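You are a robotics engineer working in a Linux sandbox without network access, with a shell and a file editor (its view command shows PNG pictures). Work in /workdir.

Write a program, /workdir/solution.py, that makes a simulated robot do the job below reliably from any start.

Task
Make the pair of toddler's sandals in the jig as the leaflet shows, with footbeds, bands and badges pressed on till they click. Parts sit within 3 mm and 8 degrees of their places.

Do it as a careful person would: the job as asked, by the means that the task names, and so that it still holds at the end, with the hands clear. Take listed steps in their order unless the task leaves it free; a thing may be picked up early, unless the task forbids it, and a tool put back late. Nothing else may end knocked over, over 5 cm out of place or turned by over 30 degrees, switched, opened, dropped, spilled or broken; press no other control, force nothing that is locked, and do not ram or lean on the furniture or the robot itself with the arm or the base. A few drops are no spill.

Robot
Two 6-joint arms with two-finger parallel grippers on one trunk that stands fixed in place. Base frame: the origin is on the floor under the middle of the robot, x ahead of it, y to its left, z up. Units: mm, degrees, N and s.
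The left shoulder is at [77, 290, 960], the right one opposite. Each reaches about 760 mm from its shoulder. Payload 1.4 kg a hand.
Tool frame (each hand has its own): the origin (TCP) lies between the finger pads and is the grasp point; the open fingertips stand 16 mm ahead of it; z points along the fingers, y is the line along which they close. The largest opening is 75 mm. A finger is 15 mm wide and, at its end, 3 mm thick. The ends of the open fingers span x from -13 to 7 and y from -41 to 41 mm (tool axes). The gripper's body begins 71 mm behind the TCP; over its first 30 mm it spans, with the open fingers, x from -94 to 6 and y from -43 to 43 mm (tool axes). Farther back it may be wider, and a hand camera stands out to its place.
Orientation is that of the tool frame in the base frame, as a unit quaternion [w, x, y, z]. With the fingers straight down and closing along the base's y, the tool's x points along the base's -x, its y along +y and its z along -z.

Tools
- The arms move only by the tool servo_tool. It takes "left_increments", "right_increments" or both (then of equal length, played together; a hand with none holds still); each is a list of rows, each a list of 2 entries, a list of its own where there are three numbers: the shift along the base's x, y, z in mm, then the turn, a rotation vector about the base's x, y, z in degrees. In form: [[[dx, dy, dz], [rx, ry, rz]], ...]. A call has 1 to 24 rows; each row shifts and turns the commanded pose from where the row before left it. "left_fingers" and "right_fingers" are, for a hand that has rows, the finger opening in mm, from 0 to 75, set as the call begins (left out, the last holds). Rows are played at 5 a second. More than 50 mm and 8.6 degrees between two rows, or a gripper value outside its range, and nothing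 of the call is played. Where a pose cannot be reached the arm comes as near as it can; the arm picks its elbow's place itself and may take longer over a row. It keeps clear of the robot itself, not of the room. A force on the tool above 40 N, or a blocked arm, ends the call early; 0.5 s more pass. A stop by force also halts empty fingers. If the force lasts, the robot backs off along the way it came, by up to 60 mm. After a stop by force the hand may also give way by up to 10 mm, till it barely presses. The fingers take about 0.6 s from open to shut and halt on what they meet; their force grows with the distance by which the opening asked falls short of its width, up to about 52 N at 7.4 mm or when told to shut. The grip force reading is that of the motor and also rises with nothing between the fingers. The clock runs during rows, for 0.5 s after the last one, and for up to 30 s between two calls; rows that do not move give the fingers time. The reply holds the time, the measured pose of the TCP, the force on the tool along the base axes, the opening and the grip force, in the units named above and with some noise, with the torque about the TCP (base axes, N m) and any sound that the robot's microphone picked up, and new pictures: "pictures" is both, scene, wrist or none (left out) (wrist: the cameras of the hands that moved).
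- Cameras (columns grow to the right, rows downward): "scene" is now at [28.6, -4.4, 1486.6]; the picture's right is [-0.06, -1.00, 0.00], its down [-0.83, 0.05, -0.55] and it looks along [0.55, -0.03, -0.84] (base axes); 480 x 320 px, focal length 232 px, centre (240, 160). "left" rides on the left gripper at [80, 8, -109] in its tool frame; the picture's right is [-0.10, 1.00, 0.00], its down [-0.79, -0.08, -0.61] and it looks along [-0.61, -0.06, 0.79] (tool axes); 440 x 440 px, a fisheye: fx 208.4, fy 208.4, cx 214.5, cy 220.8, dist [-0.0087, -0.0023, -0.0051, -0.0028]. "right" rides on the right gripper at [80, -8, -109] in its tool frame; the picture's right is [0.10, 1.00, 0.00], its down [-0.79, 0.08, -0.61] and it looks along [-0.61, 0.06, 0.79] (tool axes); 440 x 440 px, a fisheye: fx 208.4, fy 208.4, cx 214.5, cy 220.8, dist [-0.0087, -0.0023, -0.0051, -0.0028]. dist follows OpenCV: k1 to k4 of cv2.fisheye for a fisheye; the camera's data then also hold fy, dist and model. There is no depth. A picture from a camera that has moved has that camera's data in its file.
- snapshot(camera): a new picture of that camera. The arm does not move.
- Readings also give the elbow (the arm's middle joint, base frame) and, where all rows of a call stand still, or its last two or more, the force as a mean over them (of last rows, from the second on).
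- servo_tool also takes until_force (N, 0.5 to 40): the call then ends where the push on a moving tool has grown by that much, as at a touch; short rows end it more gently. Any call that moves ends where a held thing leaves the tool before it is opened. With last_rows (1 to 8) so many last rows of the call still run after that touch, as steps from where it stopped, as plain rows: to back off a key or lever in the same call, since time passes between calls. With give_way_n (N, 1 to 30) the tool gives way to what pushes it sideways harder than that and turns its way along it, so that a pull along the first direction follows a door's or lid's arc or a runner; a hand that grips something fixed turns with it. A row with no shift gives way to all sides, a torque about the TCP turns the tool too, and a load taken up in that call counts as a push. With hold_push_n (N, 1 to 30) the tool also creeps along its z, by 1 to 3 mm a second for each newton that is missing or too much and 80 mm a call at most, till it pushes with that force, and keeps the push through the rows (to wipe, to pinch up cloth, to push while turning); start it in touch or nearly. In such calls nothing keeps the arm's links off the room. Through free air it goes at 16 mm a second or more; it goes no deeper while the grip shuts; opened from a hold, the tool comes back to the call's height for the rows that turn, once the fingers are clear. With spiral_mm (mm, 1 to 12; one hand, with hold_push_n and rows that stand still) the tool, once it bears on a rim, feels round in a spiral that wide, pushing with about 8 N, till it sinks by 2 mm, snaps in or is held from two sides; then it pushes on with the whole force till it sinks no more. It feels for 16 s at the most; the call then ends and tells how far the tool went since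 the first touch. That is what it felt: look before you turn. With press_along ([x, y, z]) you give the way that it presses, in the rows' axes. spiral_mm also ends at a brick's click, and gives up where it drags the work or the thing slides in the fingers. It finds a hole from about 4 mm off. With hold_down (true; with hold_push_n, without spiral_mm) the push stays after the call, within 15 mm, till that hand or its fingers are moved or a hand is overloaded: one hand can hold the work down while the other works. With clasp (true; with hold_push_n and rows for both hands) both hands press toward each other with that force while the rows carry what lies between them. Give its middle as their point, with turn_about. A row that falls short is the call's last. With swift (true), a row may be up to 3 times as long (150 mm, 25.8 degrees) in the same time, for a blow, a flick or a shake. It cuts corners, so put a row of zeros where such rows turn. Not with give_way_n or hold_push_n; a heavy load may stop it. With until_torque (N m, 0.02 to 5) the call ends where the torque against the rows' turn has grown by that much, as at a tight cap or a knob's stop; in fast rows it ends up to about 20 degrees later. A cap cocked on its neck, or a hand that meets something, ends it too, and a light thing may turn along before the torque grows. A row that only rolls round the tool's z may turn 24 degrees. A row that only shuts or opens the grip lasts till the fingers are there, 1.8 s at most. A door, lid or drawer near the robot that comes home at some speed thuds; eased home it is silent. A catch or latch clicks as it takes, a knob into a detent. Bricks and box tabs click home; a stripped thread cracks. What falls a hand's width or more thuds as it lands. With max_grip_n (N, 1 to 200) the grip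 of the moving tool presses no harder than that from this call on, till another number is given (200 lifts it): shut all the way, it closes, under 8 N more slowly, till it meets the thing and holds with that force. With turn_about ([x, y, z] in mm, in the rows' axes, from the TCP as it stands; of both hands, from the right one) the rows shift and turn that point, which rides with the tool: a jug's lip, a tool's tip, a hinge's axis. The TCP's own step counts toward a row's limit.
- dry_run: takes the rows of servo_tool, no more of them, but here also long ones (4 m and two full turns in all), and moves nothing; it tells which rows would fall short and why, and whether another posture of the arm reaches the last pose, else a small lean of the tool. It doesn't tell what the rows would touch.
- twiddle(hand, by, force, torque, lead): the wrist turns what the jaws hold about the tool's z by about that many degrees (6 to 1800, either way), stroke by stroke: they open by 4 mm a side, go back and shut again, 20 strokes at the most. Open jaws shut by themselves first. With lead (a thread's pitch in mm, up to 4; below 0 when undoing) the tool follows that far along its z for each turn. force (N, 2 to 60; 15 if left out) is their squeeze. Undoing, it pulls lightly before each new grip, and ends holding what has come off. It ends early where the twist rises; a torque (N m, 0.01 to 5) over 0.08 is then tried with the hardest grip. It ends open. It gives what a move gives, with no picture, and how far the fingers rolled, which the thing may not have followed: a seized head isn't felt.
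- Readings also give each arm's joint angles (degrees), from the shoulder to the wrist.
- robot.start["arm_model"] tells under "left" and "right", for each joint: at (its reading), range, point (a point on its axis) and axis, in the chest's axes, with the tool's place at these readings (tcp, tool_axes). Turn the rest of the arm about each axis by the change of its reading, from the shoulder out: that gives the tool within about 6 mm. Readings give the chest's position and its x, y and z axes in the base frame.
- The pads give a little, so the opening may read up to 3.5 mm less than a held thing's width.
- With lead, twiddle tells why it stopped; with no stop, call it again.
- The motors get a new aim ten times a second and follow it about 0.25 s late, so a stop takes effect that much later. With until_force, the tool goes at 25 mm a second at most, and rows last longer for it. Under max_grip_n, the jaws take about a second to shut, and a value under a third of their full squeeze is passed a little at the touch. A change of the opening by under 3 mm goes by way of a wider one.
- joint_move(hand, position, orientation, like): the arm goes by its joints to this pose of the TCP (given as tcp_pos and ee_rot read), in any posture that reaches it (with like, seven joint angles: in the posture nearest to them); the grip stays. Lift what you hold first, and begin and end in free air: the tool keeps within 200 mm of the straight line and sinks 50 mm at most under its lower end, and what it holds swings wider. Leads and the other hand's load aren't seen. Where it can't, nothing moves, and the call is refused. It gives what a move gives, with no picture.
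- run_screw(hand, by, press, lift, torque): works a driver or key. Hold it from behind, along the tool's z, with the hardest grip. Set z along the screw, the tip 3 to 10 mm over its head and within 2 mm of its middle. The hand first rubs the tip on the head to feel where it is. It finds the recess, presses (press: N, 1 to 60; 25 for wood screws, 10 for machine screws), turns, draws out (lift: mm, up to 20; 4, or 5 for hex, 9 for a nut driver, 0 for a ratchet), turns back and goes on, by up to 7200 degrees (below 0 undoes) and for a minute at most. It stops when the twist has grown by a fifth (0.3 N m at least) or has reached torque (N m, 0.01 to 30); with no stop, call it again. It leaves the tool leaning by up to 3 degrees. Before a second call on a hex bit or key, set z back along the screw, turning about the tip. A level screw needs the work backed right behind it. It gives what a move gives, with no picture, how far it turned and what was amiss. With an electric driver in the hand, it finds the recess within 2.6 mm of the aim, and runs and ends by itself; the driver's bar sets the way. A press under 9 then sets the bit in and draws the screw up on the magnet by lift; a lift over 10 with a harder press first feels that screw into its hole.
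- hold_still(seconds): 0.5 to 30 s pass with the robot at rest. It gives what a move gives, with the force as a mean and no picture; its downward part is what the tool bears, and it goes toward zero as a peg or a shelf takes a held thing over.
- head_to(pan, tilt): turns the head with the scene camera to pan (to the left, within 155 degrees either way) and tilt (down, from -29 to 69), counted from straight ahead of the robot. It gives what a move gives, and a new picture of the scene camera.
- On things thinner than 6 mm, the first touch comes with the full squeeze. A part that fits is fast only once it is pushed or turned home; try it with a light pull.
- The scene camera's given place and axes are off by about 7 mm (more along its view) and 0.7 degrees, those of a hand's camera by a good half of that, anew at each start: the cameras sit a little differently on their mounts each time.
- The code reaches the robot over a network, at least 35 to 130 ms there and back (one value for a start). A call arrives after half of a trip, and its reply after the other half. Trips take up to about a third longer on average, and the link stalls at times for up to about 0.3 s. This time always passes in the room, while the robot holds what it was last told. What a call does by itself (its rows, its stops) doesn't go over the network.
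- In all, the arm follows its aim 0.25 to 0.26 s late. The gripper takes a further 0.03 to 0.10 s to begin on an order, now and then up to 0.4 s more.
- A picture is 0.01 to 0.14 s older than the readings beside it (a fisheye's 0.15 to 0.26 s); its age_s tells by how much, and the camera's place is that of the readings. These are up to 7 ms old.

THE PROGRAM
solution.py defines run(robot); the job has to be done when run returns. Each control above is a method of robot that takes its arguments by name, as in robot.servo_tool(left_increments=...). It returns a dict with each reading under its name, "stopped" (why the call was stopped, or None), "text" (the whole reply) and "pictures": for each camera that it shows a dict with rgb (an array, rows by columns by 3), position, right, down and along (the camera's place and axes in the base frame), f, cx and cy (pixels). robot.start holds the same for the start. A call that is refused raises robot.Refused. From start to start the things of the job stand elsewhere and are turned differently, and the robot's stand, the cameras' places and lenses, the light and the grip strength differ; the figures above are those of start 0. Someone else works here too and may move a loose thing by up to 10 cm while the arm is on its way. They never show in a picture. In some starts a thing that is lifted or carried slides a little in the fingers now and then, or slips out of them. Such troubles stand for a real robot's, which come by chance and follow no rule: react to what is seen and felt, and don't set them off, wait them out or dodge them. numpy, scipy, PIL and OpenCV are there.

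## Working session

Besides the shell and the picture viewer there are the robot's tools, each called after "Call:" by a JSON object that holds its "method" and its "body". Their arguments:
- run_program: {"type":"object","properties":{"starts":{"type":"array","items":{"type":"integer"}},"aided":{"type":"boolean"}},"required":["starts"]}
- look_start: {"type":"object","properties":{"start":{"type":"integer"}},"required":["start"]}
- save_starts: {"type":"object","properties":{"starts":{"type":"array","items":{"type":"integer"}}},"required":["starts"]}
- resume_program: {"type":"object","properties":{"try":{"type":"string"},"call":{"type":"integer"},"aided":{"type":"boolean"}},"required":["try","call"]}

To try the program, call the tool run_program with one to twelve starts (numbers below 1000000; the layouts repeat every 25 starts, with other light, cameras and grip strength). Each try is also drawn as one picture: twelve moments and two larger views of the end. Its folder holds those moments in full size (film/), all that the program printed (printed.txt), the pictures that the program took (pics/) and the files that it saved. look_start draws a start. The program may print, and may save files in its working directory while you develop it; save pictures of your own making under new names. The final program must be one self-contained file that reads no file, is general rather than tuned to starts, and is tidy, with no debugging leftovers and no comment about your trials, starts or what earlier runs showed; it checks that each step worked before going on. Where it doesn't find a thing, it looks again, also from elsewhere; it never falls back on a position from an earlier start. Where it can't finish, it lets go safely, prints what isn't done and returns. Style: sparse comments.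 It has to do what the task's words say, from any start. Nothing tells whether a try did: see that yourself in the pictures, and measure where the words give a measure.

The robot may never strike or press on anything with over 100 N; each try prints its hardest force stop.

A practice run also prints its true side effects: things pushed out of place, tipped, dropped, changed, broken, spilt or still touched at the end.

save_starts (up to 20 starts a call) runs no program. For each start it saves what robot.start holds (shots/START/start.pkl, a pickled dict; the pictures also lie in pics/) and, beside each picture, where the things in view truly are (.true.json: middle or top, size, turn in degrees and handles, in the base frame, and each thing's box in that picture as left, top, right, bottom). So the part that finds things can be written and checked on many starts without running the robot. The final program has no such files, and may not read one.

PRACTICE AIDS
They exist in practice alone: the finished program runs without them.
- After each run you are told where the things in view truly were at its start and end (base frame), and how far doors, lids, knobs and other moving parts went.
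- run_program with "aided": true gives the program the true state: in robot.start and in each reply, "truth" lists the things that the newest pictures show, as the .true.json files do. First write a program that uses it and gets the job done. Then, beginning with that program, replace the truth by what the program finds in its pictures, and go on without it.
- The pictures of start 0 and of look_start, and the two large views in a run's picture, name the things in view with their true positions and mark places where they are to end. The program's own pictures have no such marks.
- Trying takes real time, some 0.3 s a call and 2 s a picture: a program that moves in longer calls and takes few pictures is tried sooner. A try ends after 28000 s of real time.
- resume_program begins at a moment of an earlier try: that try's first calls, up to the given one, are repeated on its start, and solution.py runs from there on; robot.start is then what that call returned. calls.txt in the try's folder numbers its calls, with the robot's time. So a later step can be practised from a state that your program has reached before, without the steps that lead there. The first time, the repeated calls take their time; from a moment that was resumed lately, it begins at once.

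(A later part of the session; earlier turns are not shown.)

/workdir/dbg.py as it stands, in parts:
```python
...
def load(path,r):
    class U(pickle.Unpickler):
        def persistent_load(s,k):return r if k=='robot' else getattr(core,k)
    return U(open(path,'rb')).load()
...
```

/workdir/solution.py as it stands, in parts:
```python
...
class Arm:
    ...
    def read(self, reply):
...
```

View /workdir/v/last053.png

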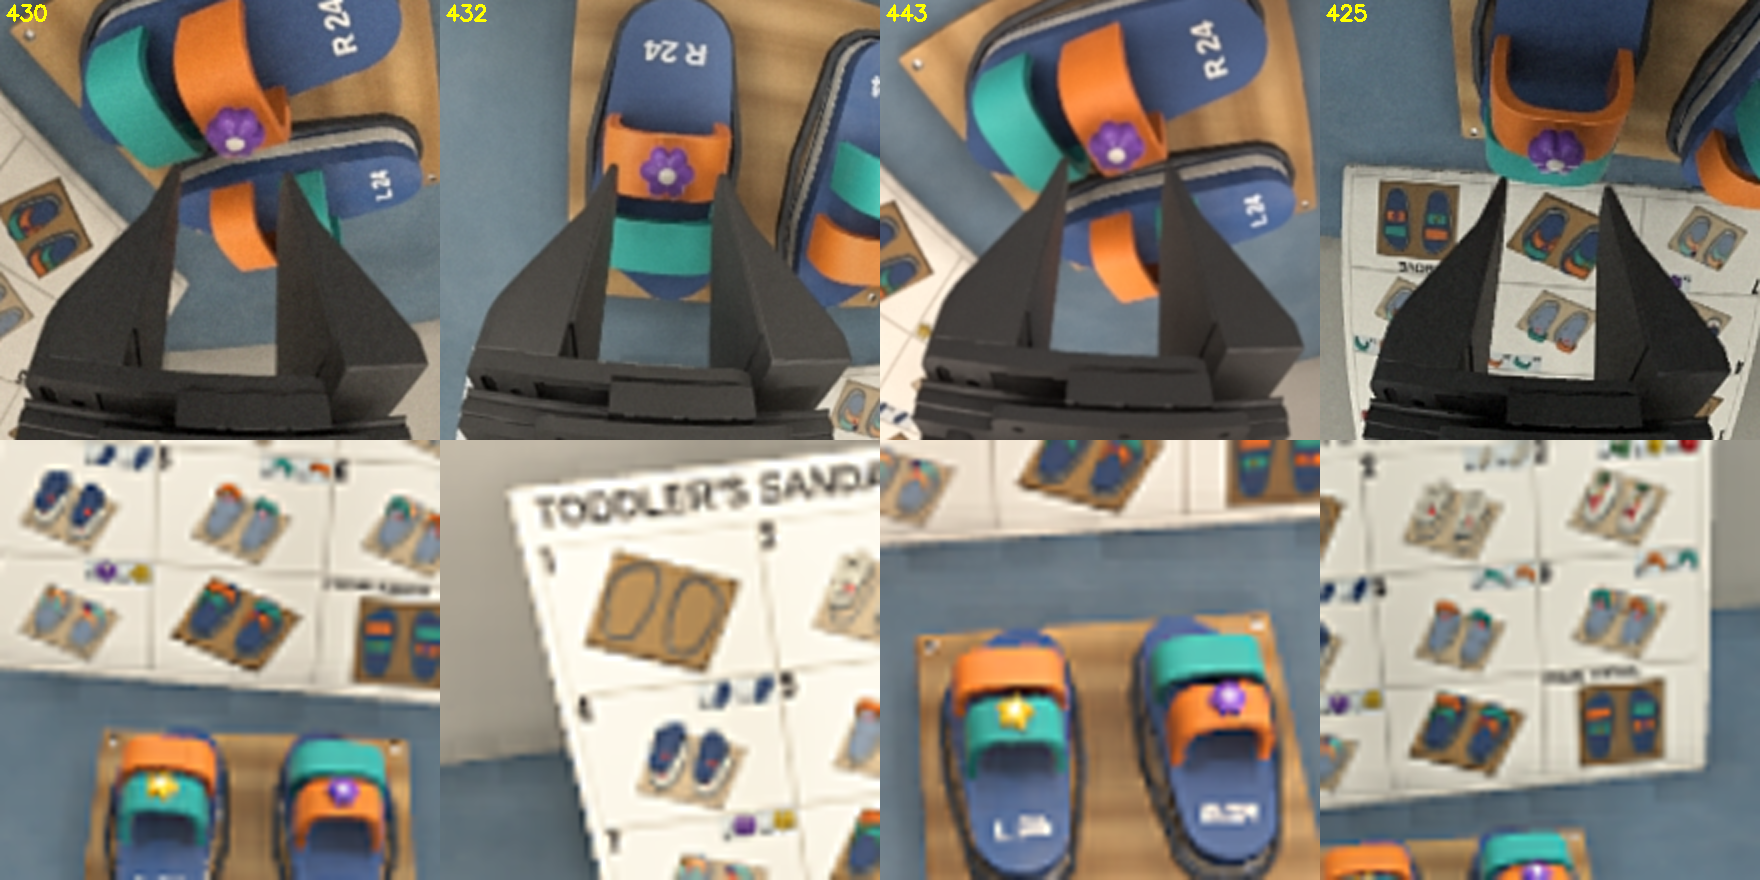

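```bash
cd /workdir && head -c 1500 runs/053_start432/calls.txt; echo; cat runs/053_start432/printed.txt | head -30
```

```text
1 4.2 s servo_tool
2 9.0 s servo_tool
3 9.0 s snapshot
4 10.8 s servo_tool
5 13.3 s servo_tool
6 18.8 s servo_tool
7 19.8 s servo_tool
8 19.8 s snapshot
9 25.3 s servo_tool
10 25.3 s snapshot
11 31.4 s servo_tool
12 31.5 s snapshot
13 37.6 s servo_tool
14 37.7 s snapshot
15 43.0 s servo_tool
16 43.0 s snapshot
17 47.3 s servo_tool
18 47.3 s snapshot
19 52.9 s servo_tool
20 54.4 s servo_tool
21 59.1 s servo_tool
22 59.1 s snapshot
23 64.7 s servo_tool
24 64.7 s snapshot
25 70.8 s servo_tool
26 70.8 s snapshot
27 75.3 s servo_tool
28 75.3 s snapshot
29 81.4 s servo_tool
30 82.2 s servo_tool
31 82.2 s snapshot
32 86.1 s servo_tool
33 86.2 s snapshot
34 91.7 s servo_tool
35 92.5 s servo_tool
36 92.5 s snapshot
37 98.2 s servo_tool
38 98.2 s snapshot
39 102.9 s servo_tool
40 103.0 s snapshot
41 109.5 s servo_tool
42 109.5 s snapshot
43 115.8 s servo_tool
44 121.3 s servo_tool
45 122.1 s servo_tool
46 122.1 s snapshot
47 129.8 s servo_tool
48 129.9 s snapshot
49 135.1 s servo_tool
50 135.1 s snapshot
51 140.9 s servo_tool
52 141.0 s snapshot
53 145.3 s servo_tool
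54 150.1 s servo_tool
55 150.1 s snapshot
56 158.5 s servo_tool
57 158.6 s snapshot
58 160.3 s servo_tool
59 163.8 s servo_tool
60 163.8 s snapshot
61 172.4 s servo_tool
62 177.9 s servo_tool
63 179.8 s servo_tool
64 179.9 s snapshot
65 181.8 s servo_tool
66 181.8 s snapshot
67 183.7 s servo_tool
68 186.4 s servo_tool
69 187.8 s servo_tool
70 191.3 s servo_tool
71 191.4 s snapshot
72 194.6 s servo_tool
73 194.6 s snapshot

the left sole has been moved
the left sole is not where it was
the right arm did not get to its goal: stopped in row 8 (right hand): the held thing left the tool; the commanded pose is now the measured one
the right sole slipped out
Both sandals are made.
```

```bash
cd /workdir && cat hid.py; sed -n 800,1020p solution.py
```

```text
import sys,glob,cv2,numpy as np,pickle
run=sys.argv[1]; ims=[]
for s in sys.argv[2:]:
    fs=sorted(glob.glob(f'runs/{run}_start{s}/pics/*t.png'))
    hits=[]
    for k,f in enumerate(fs):
        im=cv2.imread(f); h=cv2.cvtColor(im,cv2.COLOR_BGR2HSV)[130:235,170:260].astype(int)
        H,S,V=h[...,0],h[...,1],h[...,2]
        red=((H<5)|(H>174))&(S>130); white=(S<60)&(V>130)
        if red.sum()>250 and white.sum()>1200: hits.append(k)
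    ends=[k for k in hits if not any(k<j<=k+3 for j in hits)]
    print(s,[fs[k][-13:] for k in ends])
    for k in (ends+ends)[:2] if len(ends)<2 else ends[-2:]:
        im=cv2.resize(cv2.imread(fs[k])[110:290,125:305],None,fx=1.75,fy=1.75,interpolation=cv2.INTER_CUBIC);cv2.putText(im,s,(5,20),0,0.7,(0,255,255),2);ims.append(im)
while len(ims)%6:ims.append(ims[0]*0)
cv2.imwrite('v/a.png',np.vstack([np.hstack(ims[i:i+6]) for i in range(0,len(ims),6)]))
    def read(self, reply):
        w, x, y, z = reply[self.name + '_ee_rot']
        T = pose(reply[self.name + '_tcp_pos'], np.degrees(Rotation.from_quat([x, y, z, w]).as_rotvec()))
        q = joints_for(T, self.side)[0]
        if self.reading is not None:
            moved = gap(self.reading, T)
            self.belief.fade(self.local, np.exp(-size(moved[:3]) / 300 - size(moved[3:]) / 60 - 0.01), LOCAL_ERROR)
            # The first joint has play: the link trails its motor.
            self.trail = np.clip(self.trail - (q[0] - self.q[0]) / PLAY, -1, 1)
        self.reply, self.reading, self.q = reply, T, q
        self.load = weight_torques(q, self.side)
        self.force = np.array(reply[self.name + '_force'])
        self.width = reply[self.name + '_width']

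    def listen(self, reply):
        """Count the catches that are heard to take, less those that come undone."""
        sounds = str(reply.get('heard'))
        self.clicks += sounds.count('snap') + sounds.count('click') - sounds.count('pop')
        self.popped |= 'pop' in sounds

    def world(self, x):
        return nudge(self.pivot, x[self.stand]) @ inv(self.pivot)

    def tool(self, x=None):
        x = self.belief.x if x is None else x
        q = self.q + x[self.zero] + x[self.sag] * self.load
        q[:1] += x[self.slack] * self.trail
        return nudge(self.world(x) @ chain(q, self.side)[-1], x[self.local])

    def tips(self, x=None):
        """The height of the fingertips."""
        return put(self.tool(x), TIP_CORNERS)[:, 2].min()

    def camera(self, x=None):
        x = self.belief.x if x is None else x
        return self.tool(x) @ nudge(MOUNT[self.side], x[self.mount])

    def bearing(self, point):
        return np.degrees(np.arctan2(point[1] - 300 * self.side, point[0] - 60))

    def posed(self, q):
        other = copy.copy(self)
        other.q, other.load = q, weight_torques(q, self.side)
        return other

    def joints(self, T):
        """The joint readings at which the tool truly is at T, and the span of the arm there."""
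        x = self.belief.x
        q, span = joints_for(inv(self.world(x)) @ T, self.side)
        return q - x[self.zero] - x[self.sag] * weight_torques(q, self.side), span

    def follows(self, P, margin, width):
        """Whether a command is within the joints' ranges and clear of the robot's own platform."""
        q, span = joints_for(P, self.side)
        if span > 514 - margin or np.any((q < JOINT_RANGE[:, 0] + margin) | (q > JOINT_RANGE[:, 1] - margin)):
            return False
        # The robot's own guard takes the fingers for thicker than they are.
        knuckles = [(x, side * (width / 2 + y), z) for side in (1, -1) for x, y, z in ((-90, 26, -45), (-55, 18, -35))]
        x, y, z = put(P, np.vstack([hand_points(75 if margin > 2 else round(width)), knuckles])).T
        return not np.any((x < 162 + 1.8 * margin) & (np.abs(y) < 450) & (z < 858) | (np.hypot(x - 60, np.abs(y) - 300) < 82))

    def reaches(self, T, margin, width=75):
        return joints_for(T, self.side)[1] < 545 and self.follows(self.command(T), margin, width)

    def doubt(self, T):
        """How much a picture taken at T would tell about the arm's errors."""
        J = self.belief.twists(self.posed(self.joints(T)[0]).camera, np.r_[self.stand, self.zero, self.sag, self.mount])
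        J = np.vstack([J[:3] * 280, J[3:] + np.cross(J[:3].T, T[:3, 3]).T])
        return np.linalg.slogdet(np.eye(6) + J @ self.belief.P @ J.T)[1]

    def command(self, T):
        """The pose that the readings show while the tool truly is at T."""
        q = joints_for(T, self.side)[0]
        return chain(q, self.side)[-1] @ inv(self.posed(q).tool()) @ T

    def play(self, rows, width=None, **options):
        """Play rows of shifts and turns; returns why the robot stopped them, or None."""
        if width is not None:
            options[self.name + '_fingers'] = float(np.clip(width, 0, 75))
        for k in range(0, len(rows), 24):
            options[self.name + '_increments'] = [[row[:3].tolist(), row[3:].tolist()] for row in rows[k:k + 24]]
            try:
                reply = self.robot.servo_tool(**options)
            except self.robot.Refused as refusal:
                raise Trouble(f'the {self.name} arm refused a move: {refusal}') from None
            self.read(reply)
            self.listen(reply)
            if reply['stopped'] or 'out of reach' in reply['text']:
                return reply['stopped'] or 'out of reach'
        return None

    def shift(self, step, pace=25.0, rest=2, **options):
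        step = np.r_[step, np.zeros(6 - len(step))]
        count = int(max(size(step[:3]) / pace, size(step[3:]) / 7)) + 1
        return self.play([step / count] * count + [STILL] * rest, **options)

    def step_to(self, T):
        """The change of the command that brings the tool to T, play and the command's lead included."""
        now, goal = self.joints(self.tool())[0], self.joints(T)[0]
        if abs(goal[0] - now[0]) > 0.03:
            goal[0] += self.belief.x[self.slack][0] * (self.trail + np.sign(goal[0] - now[0]))
        return gap(chain(now, self.side)[-1], chain(goal, self.side)[-1])

    def move(self, T, **options):
        return self.shift(self.step_to(T), **options)

    def settle(self, T, within, point=(0, 0, 0)):
        """Creep until a point that rides on the tool is where it would be with the tool at T.

        The joints stick and slip, so each small step lands a little differently.
        """
        for k in range(10):
            miss = put(T, point) - put(self.tool(), point)
            if max(size(miss[:2]), abs(miss[2]) / 2, size(gap(self.tool(), T)[3:]) / 1.3) < within * (1 + k / 10):
                return
            if size(miss) > 25 or self.shift(self.step_to(T) * (0.75 if size(miss) < 3 else 1)):
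                raise Trouble(f'the {self.name} arm met something')

    def eased(self, T, rise, clear):
        """A pose near T at its safe height, leaned or drawn in or out till the arm can have it."""
        outward = unit(np.r_[T[:2, 3] - (60, 300 * self.side), 0])
        for shift, lean in DETOURS:
            P = nudge(T, np.r_[outward * shift, np.cross(outward, UP) * lean])
            P = lifted(P, rise(P))
            if self.reaches(P, 3) and clear(P):
                return P
        return lifted(T, rise(T))

    def travel(self, T, rise, clear, **options):
        """Up to the safe height, across in joint space, and down to T."""
        last = self.joints(T)[0]
        count = int(max(np.abs(last - self.q).max() / 3, size(gap(self.tool(), T)[:3]) / 10)) + 1
        joints = np.linspace(self.q, last, count + 1)
        way = [self.eased(self.posed(q).tool(), rise, clear) for q in joints]
        heights = np.array([P[2, 3] for P in way])
        safe = ndimage.maximum_filter1d(heights, 5)
        safe[[0, -1]] = np.maximum(safe[[0, -1]], (self.tool()[2, 3], T[2, 3]))
        way = [lifted(P, more) for P, more in zip(way, safe - heights)]
        path = [self.reading] + [self.command(P) for P in way + [T]]
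        steps = np.array([gap(A, B) for A, B in zip(path, path[1:])])
        # The big joints go gently and slow down before they stop, or the links would swing on past the goal.
        speed = np.minimum((0.5 + 0.4 * np.abs(joints[1:] - last))[:, :3] * (1, 2, 2), JOINT_PACE)
        turn = np.r_[0, (np.abs(np.diff(joints[:, :3], axis=0)) / speed).max(axis=1), 0]
        time = np.r_[0, np.cumsum(np.max([size(steps[:, :3]) / (20 if self.held else 40), size(steps[:, 3:]) / 8, turn], axis=0))]
        places = np.interp(np.linspace(0, time[-1], int(time[-1]) + 2), time, np.arange(len(path)))
        path = [nudge(path[k], steps[k] * (place - k)) for place in places for k in [min(int(place), len(steps) - 1)]]
        stopped = self.play([gap(A, B) for A, B in zip(path, path[1:])] + [STILL] * 3, **options)
        if stopped or size(gap(self.tool(), T)[:3]) > 30:
            raise Trouble(f'the {self.name} arm did not get to its goal: {stopped or "it was held back"}')

    def emptied(self):
        """Whether the fingers have lost what they held."""
        return self.held is not None and self.width < self.holding - 7

    def feel_down(self, depth, stray=np.inf):
        """Sink slowly by at most that depth; returns whether the tool met something.

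        The joints' friction can stop a move as well, so only a second stop at one height counts.
        """
        start, last, clicks = self.reading[:3, 3], np.inf, self.clicks
        for force in (6, 9, 9, 10, 11, 12):
            stopped = self.shift((0, 0, start[2] - depth - self.reading[2, 3]), pace=1.5, rest=0, until_force=force)
            if not stopped or self.emptied():
                return False
            if last - self.reading[2, 3] < 1.2 or self.clicks > clicks or size(self.reading[:2, 3] - start[:2]) > stray:
                break
            last = self.reading[2, 3]
        return True

    def push(self, force, rows=(STILL,) * 3, **options):
        """Keep pushing down with that force while the rows are played."""
        self.play(rows, hold_push_n=force, press_along=[0, 0, -1], **options)

    def unload(self):
        for _ in range(5):
            if self.force[2] > 5:
                self.shift((0, 0, (self.force[2] - 2) / 2))

    def snapshot(self):
        reply = self.robot.snapshot(camera=self.name)
        self.listen(reply)
        picture = reply['pictures'][self.name]
        self.grey += picture['rgb'][BODY_PATCH].mean(axis=(0, 1))
        view = View(picture, self.grey)
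        view.T = self.camera()
        return view

    def solids(self):
        T = self.tool()
        return [(prism, T) for prism in gripper_shape(self.width)]


def track(arm, view, parts, others=(), reaches=(6, 4, 3, 2, 2), fingers=False, guess=None):
    """Fit the parts' edges to the view, update the belief and note the share found of each part."""
    belief = arm.belief
    prior, P = belief.x.copy(), belief.P
    if guess is not None:
        belief.x = guess
    camera = belief.twists(arm.camera, np.r_[arm.cells, arm.mount])
    items = [(part.shape.colour, 1.5 if part.shape.small else 0.25, part.pose, part.twists() - camera) for part in parts]
    if fingers:
        items.append(('dark', 0.2, arm.tool, belief.twists(arm.tool, arm.cells) - camera))
    gripper = gripper_shape(arm.width)
    for k, reach in enumerate(reaches):
        view.T = arm.camera()
        if k % 2 == 0:
            solids = {p: (p.shape, p.pose()) for p in (*parts, *others) if p.shape is not PLATE}
            hand = [(prism, arm.tool()) for prism in gripper]
            edges = [visible_edges(view, part.shape, part.pose(), hand + [s for p, s in solids.items() if p is not part])
                     for part in parts] + [finger_edges(arm.width)] * fingers
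        H, b, shares = np.zeros_like(P), np.zeros_like(prior), []
        for (colour, blur, where, J), found in zip(items, edges):
            info, pull, share = edge_terms(view, colour, blur, where(), found, reach)
            H += J.T @ info @ J
            b += J.T @ pull
            shares.append(share)
        after = np.linalg.solve(np.eye(len(P)) + P @ H, P)
        belief.x = prior + after @ (b + H @ (belief.x - prior))
    belief.P = (after + after.T) / 2
    view.T = arm.camera()
    for part, share, found in zip(parts, shares, edges):
```

```bash
cd /workdir && cat m1.py; ls runs/053_start432/pics | grep png | wc -l; ls runs/053_start432/pics | head -5; sed -n 1735,2095p solution.py
```

```text
from dbg import *
import sys
run=sys.argv[1];ks=[int(a) for a in sys.argv[3:]];cols=int(sys.argv[2])
ims=[]
for k in ks:
    f=glob.glob(f'/workdir/runs/{run.replace("_","_start")}/pics/{k:03d}_*.png')[0]
    im=np.array(Image.open(f).convert('RGB'))
    if 'scene' not in f: im=np.ascontiguousarray(im[::-1,::-1])
    cv2.putText(im,os.path.basename(f),(4,18),0,.6,(255,255,0),2);ims.append(im)
tile(ims,cols)
154
000_left.json
000_left.png
000_right.json
000_right.png
000_scene.json
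        return None
# ---------------------------------------------------------------- the work

HOVER = 22.0
IN_HAND = (0.6, 0.25, 0.6, 0.5, 0.6, 0.5)
SLIDE = (2.5, 0.3, 2.5, 0.5, 4, 0.5)
SEATED = (0.5, 0.5, 0.4, 0.2, 0.2, 0.5)
PECKS = (0, 0, -1.6, 1.6, -3.2, 3.2)
ATTEMPTS = 24


class Worker(Planner):
    """Picks the pieces, sets them in their places and presses them home."""

    def clicks(self):
        return sum(arm.clicks for arm in self.arms)

    def approach(self, arm, piece, G, height, width):
        """Bring the hand over a loose piece and look that it is still there."""
        T = piece.pose() @ G
        self.use(arm)
        self.go(arm, lifted(T, height), width=width)
        view = arm.snapshot()
        self.check_place(arm, view, piece)
        self.notice(arm, view)
        if self.cost(arm, piece.pose() @ G, width, self.around(piece), 1) == np.inf:
            raise Trouble(f'the {piece.name} needs another grasp')

    def check_place(self, arm, view, piece):
        before = piece.pose()
        self.confirm(arm, view, piece)
        # Of the poses that look alike, keep the one that the grasp was chosen for.
        piece.base = piece.base @ min(piece.shape.twins(), key=lambda twin: size(gap(before, piece.pose() @ twin)[3:]))
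        moved = gap(before, piece.pose())
        if size(moved[:3]) > 20 or size(moved[3:]) > 20:
            raise Trouble(f'the {piece.name} has been moved')

    def pick(self, piece, arm, grasp):
        twin = self.cheapest(arm, piece, piece.pose(), grasp.T, grasp.opening, self.around(piece))[1]
        G = twin @ grasp.T
        above = put(piece.pose(), piece.shape.corners)[:, 2].max() - put(piece.pose() @ G, TIP_CORNERS)[:, 2].min()

        def sink(height):
            stopped = arm.move(lifted(piece.pose() @ G, height), until_force=14)
            if stopped:
                raise Trouble(f'the fingers did not get down to the {piece.name}: {stopped}')

        self.approach(arm, piece, G, above + HOVER, grasp.opening)
        sink(above + 5)
        if piece.shape.small and piece.ground and grasp.lean < 47:
            # A picture tells little about how far off a small thing is, so the fingertips feel for the bench.
            if arm.feel_down(arm.tips() - piece.ground + 24):
                level = min((piece.ground, TABLE), key=lambda z: abs(arm.tips() - z))
                if abs(arm.tips() - level) > 7:
                    raise Trouble(f'the fingers met something beside the {piece.name}')
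                self.belief.measure(lambda x: arm.tips(x) - level, 0.35)
                if level < piece.ground:
                    arm.shift((0, 0, piece.ground - level + 2), pace=5)
            self.check_place(arm, arm.snapshot(), piece)
        else:
            self.check_place(arm, arm.snapshot(), piece)
            arm.settle(lifted(piece.pose() @ G, above + 4), 1.2)
            sink(0)
        for tries_left in (3, 2, 1, 0):
            arm.settle(piece.pose() @ G, 0.9)
            arm.play([STILL], width=0)
            # The arm may creep on while the fingers close.
            if not tries_left or size(gap(arm.tool(), piece.pose() @ G)[:3]) < (2.4 if piece.shape.small else 3.2):
                break
            arm.play([STILL], width=grasp.opening)
        if not -5 < arm.width - grasp.width < grasp.excess:
            arm.play([STILL], width=grasp.opening)
            piece.lose()
            raise Trouble(f'the fingers missed the {piece.name}')
        # The pads centre the piece and square it up; it keeps its place along them.
        off = gap(pose(PINCH), inv(arm.tool()) @ piece.pose() @ G @ pose(PINCH)) * (1, 0, 1, 0, 1, 0)
        piece.locate(nudge(pose(PINCH), off) @ pose(-PINCH) @ inv(twin @ grasp.squared), IN_HAND, arm)
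        arm.held, arm.holding, arm.grasp, arm.gripped = piece, arm.width, grasp, piece.base
        arm.shift((0, 0, 22))
        self.check_hold(arm)

    def check_hold(self, arm):
        piece = arm.held
        if arm.emptied():
            piece.lose()
            arm.held = None
            raise Trouble(f'the {piece.name} slipped out')

    def watch(self, arm, reaches=(5, 4, 3, 2, 2)):
        """Look at the held piece and at the work under it."""
        self.check_hold(arm)
        view = arm.snapshot()
        if arm.held:
            self.refit(arm, view, arm.held, SLIDE)
        self.register(arm, view, reaches)
        return view

    def release(self, arm):
        piece = arm.held
        piece.locate(piece.pose(), (1.5, 1.5, 1.5, 2, 2, 2))
        arm.held = None
        arm.play([STILL], width=arm.width + 14)
        arm.shift((0, 0, put(piece.pose(), piece.shape.corners)[:, 2].max() + 16 - arm.tips()))

    def set_down(self, piece, spots):
        """Lay the held piece on the first of the spots that is free and within reach."""
        arm = piece.holder
        for spot in spots:
            def cheapest():
                return self.cheapest(arm, piece, spot, inv(piece.local()), min(arm.width + 14, 75), self.things([piece]), 2)

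            if cheapest()[0] == np.inf:
                continue
            where = spot @ cheapest()[1]
            self.go(arm, lifted(where, 25) @ inv(piece.local()))
            self.notice(arm, self.watch(arm))
            if self.space(piece.shape, where, self.things([piece])) > 5 and cheapest()[0] < np.inf:
                arm.move(lifted(where, 6) @ inv(piece.local()), until_force=14)
                self.check_hold(arm)
                arm.feel_down(32)
                self.release(arm)
                if arm.grasp.turning or piece.shape.floor:
                    return piece.lose()
                return self.sight(piece, at(*piece.pose()[:2, 3], TABLE, heading(piece.pose())))
        piece.locate(arm.gripped, IN_HAND, arm)
        raise Trouble(f'there is no free spot for the {piece.name}')

    def put_aside(self, arm):
        piece = arm.held
        turned = (self.righted(arm, piece, arm.grasp, station)[1] for station in self.stations(arm, piece))
        self.set_down(piece, turned if arm.grasp.turning else self.spots(piece))

    def drag(self, piece, arm, T, way, end):
        G = inv(piece.pose()) @ T
        self.approach(arm, piece, G, 34, 0)
        arm.move(lifted(piece.pose() @ G, 14), until_force=14)
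        self.check_place(arm, arm.snapshot(), piece)
        arm.settle(lifted(piece.pose() @ G, 12), 1.6)
        # With the arm stretched out, friction swamps the force reading, so the fingers sink by a set way.
        arm.move(lifted(piece.pose() @ G, -2), pace=4)
        arm.shift(way - (0, 0, 1), pace=5, until_force=22)
        arm.shift((0, 0, 35))
        piece.lose()
        piece.last_seen = put(end, piece.shape.middle)

    def insert(self, piece):
        arm, clicks = piece.holder, self.clicks()

        def watch(*reaches):
            self.watch(arm, *reaches)
            if piece.share < 0.45:
                raise Trouble(f'the {piece.name} sits badly in the fingers')

        def cheapest():
            cost, twin = self.cheapest(arm, piece, piece.goal(), inv(piece.local()), min(arm.width + 14, 75),
                                       self.things(piece.stack()), 1)
            if cost == np.inf:
                raise Trouble(f'the {piece.name} cannot be put in as it is held')
            return twin

        def target(height):
            return lifted(piece.goal() @ twin, height) @ inv(piece.local())

        def proud():
            """How far its highest corner stands above where it belongs."""
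            corners = piece.shape.corners
            return (put(piece.pose(), corners) - put(piece.goal() @ twin, corners))[:, 2].max()

        def entered(aim, allowed):
            self.check_hold(arm)
            if not (piece.clicks or piece.shape.small):
                watch()
            off = gap(piece.goal(), piece.pose())[:2] - aim[:2]
            return self.clicks() > clicks or size(off) < 3.5 and proud() < np.clip(allowed, piece.entry - 4.5, piece.entry - 2.2)

        def peck(spiral):
            # A picture tells least along its line of sight, so that is where the piece is tried.
            ahead = unit((piece.centre() - arm.camera()[:3, 3]) * (1, 1, 0))
            for k, offset in enumerate(PECKS):
                arm.unload()
                arm.settle(pose(ahead * offset) @ target(piece.entry + 3), 0.7, point=piece.local()[:3, 3])
                arm.feel_down(proud() + 18, stray=2.5)
                if entered(ahead * offset, 2.8 + k):
                    return True
            if spiral:
                arm.settle(target(piece.entry + 2), 1.0, point=piece.local()[:3, 3])
                arm.push(9, [STILL], spiral_mm=4)
                return entered(STILL, np.inf)

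        twin = cheapest()
        self.go(arm, target(piece.entry + HOVER))
        watch((9, 6, 4, 3, 2, 2))
        for spiral in (False, False, True):
            twin = cheapest()
            arm.move(target(piece.entry + 6), until_force=14)
            watch()
            shown = piece.support.share or 0
            if peck(spiral):
                for twist in (0, 2.5, -2.5)[:1 if piece.shape.small else 3]:
                    if piece.clicks and self.clicks() <= clicks:
                        arm.push(16, [np.array([0, 0, 0, 0, 0, twist * k / 3]) for k in (1, 1, 1, -1, -1, -1)])
                return self.release(arm)
            arm.unload()
            arm.shift((0, 0, piece.entry + 8))
            watch()
            if shown > 0.6 and (piece.support.share or 0) < 0.3:
                # It sticks in its support and has lifted that along.
                arm.feel_down(piece.entry + 26)
                return self.release(arm)
        raise Trouble(f'the {piece.name} does not go in')

    def inspect(self, piece):
        """How far the piece's corners are seen to be from their places."""
        for part in piece.stack()[1:-1]:
            self.belief.loosen(part.cells, (0.4, 0.4, 0.1, 0, 0, 0.25))
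        view = self.watch(self.busy)
        piece.locate(piece.goal(), SEATED)
        piece.ground = None
        self.refit(self.busy, view, piece, (2, 2, 2, 3, 3, 3 * bool(piece.shape.period)))
        return piece.astray() + (0 if piece.share > 0.5 else np.inf)

    def press(self, piece):
        """Push a piece home with the shut fingertips."""
        clicks, things = self.clicks(), self.things(piece.stack())
        ways = sorted((self.pointing(put(piece.pose(), pad), things) for pad in piece.pads), key=lambda way: way[0])
        for arm, G in [(arm, inv(piece.pose()) @ T) for cost, arm, T in ways if cost < ways[0][0] + 2.5]:
            self.use(arm)
            self.go(arm, lifted(piece.pose() @ G, 20), width=0)
            self.watch(arm)
            arm.settle(lifted(piece.pose() @ G, 5), 1.0)
            arm.feel_down(28)
            for options in ({'force': 16}, {'force': 24}) if piece.clicks else ({'force': 6, 'spiral_mm': 2},):
                if self.clicks() == clicks:
                    arm.push(**options)
            arm.shift((0, 0, 40), width=0)
            arm.play([STILL], width=60)
            if self.clicks() > clicks or not piece.clicks:
                return

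    def fasten(self, last):
        """Press the piece, and others if a catch came undone, till each that should have clicked has."""
        pieces = [p for p in self.pieces[::-1] if p.clicks and (p.done or p is last)]
        lodged = self.inspect(last).mean() < last.entry - 2.5
        for piece in sorted(pieces, key=lambda p: p.side != last.side):
            if self.clicks() < len(pieces) and (lodged if piece is last else any(arm.popped for arm in self.arms)):
                self.press(piece)
                self.inspect(last)
        if self.clicks() < len(pieces):
            return False
        self.arms[0].clicks -= self.clicks() - len(pieces)
        for arm in self.arms:
            arm.popped = False
        if last.astray().max() > 2.5 or last.share < 0.5:
            last.locate(last.goal(), SEATED)
        return True

    def bed(self, piece):
        """See that a piece without a catch lies home."""
        off = self.inspect(piece).max()
        if 3 < off < 15 and not piece.shape.small:
            self.press(piece)
            off = self.inspect(piece).max()
        return off < 3

    def secure(self, piece):
        piece.done = self.fasten(piece) if piece.clicks else self.bed(piece)
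        piece.support.covered = piece.done and piece.shape.colour == 'blue'
        return piece.done

    def fetch(self, piece):
        """Take the piece up, or make it easier to take."""
        for self.margin in (5, 2.5, 1.2):
            plan = self.plan(piece)
            if self.margin == 5 and (not plan or len(self.failures) % 3 == 2):
                self.examine(piece)
                plan = self.plan(piece)
            plan = (piece, *plan) if plan else self.plan_room(piece)
            if plan:
                break
            stroke = self.plan_drag(piece)
            if stroke:
                return self.drag(piece, *stroke)
        plan = plan or self.plan_room(piece, anyway=True)
        if not plan:
            raise Trouble(f'the {piece.name} is out of reach')
        piece, arm, grasp, spot = plan
        self.pick(piece, arm, grasp)
        return spot is None or self.set_down(piece, [spot])

    def advance(self, piece):
        """Take the next step that brings the piece nearer to its place."""
        for arm in self.arms:
            if arm.held and not (arm.held is piece and piece.shape.floor and arm.grasp.final):
                self.put_aside(arm)
        if piece.base is None:
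            self.find(piece)
            if piece.astray().max() < 5 and self.secure(piece):
                return
        if piece.holder or self.fetch(piece):
            self.insert(piece)
            if not self.secure(piece):
                piece.lose()
                raise Trouble(f'the {piece.name} is not home')

    def recover(self):
        """Get the hands off the work."""
        for arm in self.arms:
            try:
                self.check_hold(arm)
                if arm.tips() < TABLE + 80:
                    arm.unload()
                    arm.shift((0, 0, 30))
            except Trouble as trouble:
                print(trouble)

    def persist(self, step, *details):
        """Take a step till it returns something true, getting clear after each trouble."""
        for _ in range(ATTEMPTS):
            try:
                if step(*details):
                    return
            except (Trouble, ValueError, StopIteration, cv2.error) as trouble:
                print(trouble)
                self.failures += [(arm, arm.tool()) for arm in self.arms if arm is self.busy]
                self.recover()
        raise Trouble('that step keeps failing')

    def fit(self, piece):
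        self.persist(lambda: self.advance(piece) or piece.done)
        self.failures.clear()

    def prepare(self):
        steps = [functools.partial(self.park, arm) for arm in self.arms] + [self.find_jig]
        steps += [functools.partial(step, arm) for step in (self.park, self.calibrate) for arm in self.arms[::-1]]
        for step in steps + [self.survey]:
            self.persist(lambda: step() or True)

    def finish(self):
        """Let go of whatever is still held and take both hands away."""
        self.recover()
        for arm in sorted(self.arms, key=lambda arm: arm is not self.busy):
            for step in (lambda: arm.held and self.put_aside(arm),
                         lambda: arm.held and arm.feel_down(arm.tips() - TABLE + 20),
                         lambda: arm.held and self.release(arm), lambda: self.park(arm)):
                try:
                    step()
                except Exception as trouble:
                    print(trouble)


def run(robot):
    worker = Worker(robot)
    try:
        worker.prepare()
        for piece in worker.pieces:
            worker.fit(piece)
    except Exception as trouble:
        print(trouble)
    worker.finish()
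    left = [piece.name for piece in worker.pieces if not piece.done]
    print('Not fitted: ' + (', '.join(left) or 'everything') if left or not worker.pieces else 'Both sandals are made.')
```

```bash
cd /workdir && cat > mkprobe.py <<'EOF'
import sys
src=open(sys.argv[1]).read()
src+='''

_run = run
def run(robot):
    import traceback
    class R:
        n = 0
        def __getattr__(s, k):
            f = getattr(robot, k)
            if k not in ('servo_tool', 'snapshot', 'head_to', 'hold_still', 'joint_move'):
                return f
            def g(**kw):
                r = f(**kw)
                R.n += 1
                side = 'left' if 'left_increments' in kw else 'right'
                F = np.array(r.get(side + '_force', (0, 0, 0)))
                st = r.get('stopped')
                if k == 'servo_tool' and (st and ('until_force' not in kw or '40' in st) or np.linalg.norm(F) > 33):
                    print('CALL', R.n, r['time_s'], side, st, 'F', F, 'pos', r[side + '_tcp_pos'], 'w', r[side + '_width'], 'heard', r.get('heard'),
                          {a: b for a, b in kw.items() if 'incr' not in a}, np.round(np.sum(kw[side + '_increments'], 0), 1).tolist(),
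                          [(x.name, x.lineno) for x in traceback.extract_stack()[-7:-1]])
                return r
            return g
    _run(R())
'''
open('solution.py','w').write(src)
EOF
python3 mkprobe.py sol_final_053.py && tail -5 solution.py
```

```text
                          {a: b for a, b in kw.items() if 'incr' not in a}, np.round(np.sum(kw[side + '_increments'], 0), 1).tolist(),
                          [(x.name, x.lineno) for x in traceback.extract_stack()[-7:-1]])
                return r
            return g
    _run(R())
```

Call:
{"method": "run_program", "body": {"starts": [432,443], "aided": true}}

```text
start 432: the program ran to its end; ended at 903 s after 494 calls; force stops 0; side effects: none; picture: runs/054_start432/film.png
truly, at the start (base frame, mm): left sandal sole middle [206.0, 135.0, 752.0], turned 8.0 degrees; heel cushion middle [255.0, 284.0, 748.0], turned -93.0 degrees; squeaker middle [416.0, 252.0, 748.0], turned -61.0 degrees; light module middle [344.0, 71.0, 748.0], turned -38.0 degrees; right sandal sole middle [345.0, -291.0, 752.0], turned 97.0 degrees; heel cushion middle [489.0, -499.0, 748.0], turned -88.0 degrees; squeaker middle [584.0, -438.0, 748.0], turned -9.0 degrees; light module middle [533.0, -353.0, 748.0], turned -83.0 degrees; left sandal footbed middle [388.0, 155.0, 747.0], turned 98.0 degrees; orange low sandal band middle [537.0, -57.0, 763.0], turned 83.0 degrees; teal high sandal band middle [240.0, 355.0, 769.0], turned 124.0 degrees; yellow star badge middle [215.0, -131.0, 759.0], turned -90.0 degrees; right sandal footbed middle [342.0, -428.0, 747.0], turned -84.0 degrees; teal low sandal band middle [223.0, -542.0, 763.0], turned 139.0 degrees; orange high sandal band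 middle [202.0, -267.0, 769.0], turned -59.0 degrees; purple flower badge middle [215.0, -70.0, 759.0], turned -90.0 degrees
truly, at the end (base frame, mm): left sandal sole middle [391.0, -38.0, 764.0], turned -90.0 degrees; right sandal sole middle [392.0, -162.0, 764.0], turned -90.0 degrees; left sandal footbed middle [391.0, -38.0, 777.0], turned -90.0 degrees; orange low sandal band middle [425.0, -38.0, 796.0], turned 90.0 degrees; teal high sandal band middle [381.0, -38.0, 802.0], turned -90.0 degrees; yellow star badge middle [382.0, -39.0, 832.0], turned -89.0 degrees; right sandal footbed middle [392.0, -162.0, 777.0], turned -90.0 degrees; teal low sandal band middle [426.0, -162.0, 796.0], turned -90.0 degrees; orange high sandal band middle [382.0, -162.0, 802.0], turned -90.0 degrees; purple flower badge middle [382.0, -162.0, 832.0], turned -89.0 degrees; sealer handle middle [230.0, -650.0, 751.0], turned -90.0 degrees; clamp strip middle [390.0, -627.0, 753.0], turned 0.0 degrees; timer module middle [227.0, -750.0, 757.0], turned -90.0 degrees; clamp strip middle [390.0, -675.0, 753.0], turned 0.0 degrees; glass cloth cover middle [390.0, -745.0, 749.0], turned 0.0 degrees
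the left light module slipped out
CALL 155 327.9 left stopped in row 2 (left hand): the held thing left the tool; the commanded pose is now the measured one F [0.2 0.3 1. ] pos [342.2, 58.4, 797.1] w 0.0 heard None {} [[0.0, 0.0, 30.0], [0.0, 0.0, 0.0]] [('run', 2090), ('fit', 2063), ('persist', 2059), ('recover', 2046), ('shift', 894), ('play', 882)]
the right light module has been moved
Both sandals are made.

start 443: the program ran to its end; ended at 790 s after 437 calls; force stops 0; side effects: none; picture: runs/054_start443/film.png
truly, at the start (base frame, mm): left sandal sole middle [467.0, 67.0, 752.0], turned 100.0 degrees; heel cushion middle [658.0, 145.0, 748.0], turned -65.0 degrees; squeaker middle [332.0, 111.0, 748.0], turned 70.0 degrees; light module middle [633.0, 342.0, 748.0], turned -71.0 degrees; right sandal sole middle [481.0, -310.0, 752.0], turned 92.0 degrees; heel cushion middle [466.0, -430.0, 748.0], turned 0.0 degrees; squeaker middle [350.0, -447.0, 748.0], turned 83.0 degrees; light module middle [318.0, -366.0, 748.0], turned 29.0 degrees; left sandal footbed middle [470.0, 249.0, 747.0], turned -75.0 degrees; orange low sandal band middle [347.0, 381.0, 763.0], turned -177.0 degrees; teal high sandal band middle [295.0, 260.0, 769.0], turned 99.0 degrees; yellow star badge middle [265.0, -131.0, 759.0], turned -90.0 degrees; right sandal footbed middle [646.0, -444.0, 747.0], turned 76.0 degrees; teal low sandal band middle [289.0, -230.0, 763.0], turned 58.0 degrees; orange high sandal band middle [237.0, -350.0, 769.0], turned -12.0 degrees; purple flower badge middle [265.0, -70.0, 759.0], turned -90.0 degrees
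truly, at the end (base frame, mm): left sandal sole middle [441.0, -38.0, 764.0], turned -90.0 degrees; right sandal sole middle [441.0, -161.0, 764.0], turned -90.0 degrees; left sandal footbed middle [441.0, -38.0, 777.0], turned -90.0 degrees; orange low sandal band middle [476.0, -38.0, 796.0], turned 89.0 degrees; teal high sandal band middle [432.0, -38.0, 802.0], turned 91.0 degrees; yellow star badge middle [432.0, -40.0, 832.0], turned -90.0 degrees; right sandal footbed middle [441.0, -161.0, 777.0], turned -90.0 degrees; teal low sandal band middle [475.0, -161.0, 796.0], turned 91.0 degrees; orange high sandal band middle [431.0, -162.0, 802.0], turned 91.0 degrees; purple flower badge middle [431.0, -162.0, 832.0], turned -88.0 degrees; sealer handle middle [280.0, -650.0, 751.0], turned -90.0 degrees; timer module middle [277.0, -750.0, 757.0], turned -90.0 degrees; clamp strip middle [440.0, -627.0, 753.0], turned 0.0 degrees; clamp strip middle [440.0, -675.0, 753.0], turned 0.0 degrees; glass cloth cover middle [440.0, -745.0, 749.0], turned 0.0 degrees
Both sandals are made.
```

```bash
cd /workdir && cp sol_final_053.py solution.py && cat runs/053_start432/pics/030_*.json | head -c 900; echo; python3 - <<'EOF'
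import json,glob
for s in (432,443):
    print(s)
    fs=sorted(glob.glob(f'runs/053_start{s}/pics/*.json'))
    calls=[l.split() for l in open(f'runs/053_start{s}/calls.txt')]
    sn=[c for c in calls if c[3] in('snapshot','head_to')]
    for f,c in list(zip(fs[3:],sn))[26:62]:
        j=json.load(open(f)); print(f[-15:],c[0],c[1],[round(v) for v in j['position']])
EOF
```

```text
{"position": [307.4, 11.8, 1000.3], "right": [0.8187, 0.5733, 0.0294], "down": [0.3192, -0.4971, 0.8068], "along": [0.4772, -0.6513, -0.59], "f": 208.4, "cx": 214.5, "cy": 220.8, "fy": 208.4, "dist": [-0.0087, -0.0023, -0.0051, -0.0028], "model": "fisheye", "age_s": 0.219}
432
/094_right.json 71 191.4 [168, -46, 1000]
/096_right.json 73 194.6 [149, -23, 926]
/098_right.json 75 197.7 [185, -56, 915]
/100_right.json 77 199.9 [183, -63, 933]
s/105_left.json 81 214.0 [259, 114, 944]
s/107_left.json 83 217.2 [173, 89, 1026]
s/110_left.json 85 219.8 [186, 102, 925]
s/112_left.json 87 222.8 [152, 66, 927]
s/114_left.json 89 225.9 [181, 103, 940]
s/116_left.json 91 231.0 [171, 122, 995]
s/119_left.json 93 233.4 [185, 104, 926]
s/121_left.json 95 236.4 [150, 71, 924]
s/123_left.json 97 239.2 [182, 112, 940]
s/125_left.json 99 244.6 [186, 95, 924]
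/130_right.json 103 262.2 [257, -122, 880]
/132_right.json 105 264.1 [256, -122, 860]
/138_right.json 110 273.7 [181, -20, 1002]
/140_right.json 112 277.0 [166, 44, 927]
/142_right.json 114 280.9 [267, 0, 952]
/145_right.json 116 283.6 [203, 7, 935]
/147_right.json 118 293.3 [190, -12, 998]
/149_right.json 120 296.2 [166, 46, 927]
/152_right.json 122 300.1 [267, 1, 954]
/154_right.json 124 302.8 [202, 8, 934]
/156_right.json 126 310.6 [204, 14, 926]
/159_right.json 128 317.0 [268, -80, 831]
/161_right.json 130 318.7 [269, -81, 817]
/166_right.json 135 327.0 [222, -33, 839]
/168_right.json 137 329.5 [215, -32, 822]
/173_right.json 141 335.3 [216, -32, 811]
/176_right.json 144 338.2 [216, -33, 835]
/178_right.json 146 348.9 [263, -307, 888]
/180_right.json 148 350.8 [259, -306, 870]
/188_right.json 155 361.2 [466, -396, 889]
/197_right.json 163 376.5 [417, -189, 886]
/199_right.json 165 378.4 [418, -190, 864]
443
s/104_left.json 81 195.2 [311, -36, 897]
s/106_left.json 83 197.1 [308, -36, 881]
s/111_left.json 87 202.7 [310, -38, 868]
s/114_left.json 90 205.3 [309, -38, 891]
/118_right.json 93 216.9 [401, -327, 888]
/120_right.json 95 218.9 [400, -326, 869]
/125_right.json 100 227.8 [476, -263, 883]
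/135_right.json 108 243.4 [380, -461, 889]
/137_right.json 110 245.4 [380, -460, 869]
/147_right.json 119 259.2 [348, -230, 1035]
/149_right.json 121 263.0 [381, -236, 929]
/151_right.json 123 267.2 [404, -326, 922]
/153_right.json 125 270.2 [368, -285, 939]
/156_right.json 127 276.9 [339, -343, 892]
/158_right.json 129 278.8 [340, -354, 870]
/166_right.json 137 291.4 [350, -210, 1041]
/169_right.json 139 294.9 [379, -178, 930]
/171_right.json 141 299.2 [406, -268, 942]
/173_right.json 143 302.6 [350, -234, 888]
/175_right.json 145 309.9 [348, -237, 1015]
/178_right.json 147 313.0 [378, -177, 931]
/180_right.json 149 317.3 [408, -267, 935]
/182_right.json 151 320.7 [352, -233, 886]
/184_right.json 153 328.0 [379, -228, 944]
/187_right.json 155 331.7 [307, -244, 894]
/189_right.json 157 333.7 [308, -241, 873]
/194_right.json 162 340.6 [300, -174, 881]
/196_right.json 164 342.6 [299, -171, 865]
/201_right.json 169 348.7 [301, -172, 853]
/205_right.json 172 351.2 [302, -171, 877]
s/209_left.json 176 362.4 [513, 301, 855]
s/215_left.json 181 371.0 [508, 302, 815]
s/222_left.json 188 382.5 [348, -35, 877]
s/224_left.json 190 384.4 [346, -38, 868]
s/238_left.json 203 401.9 [347, -38, 868]
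s/240_left.json 205 407.7 [241, 169, 890]
```

```bash
cd /workdir && cat > solution.py <<'EOF'
def run(robot):
    print(robot.start['text'][:420].replace('\n', ' | '))
EOF
```

```text
(no output)
```

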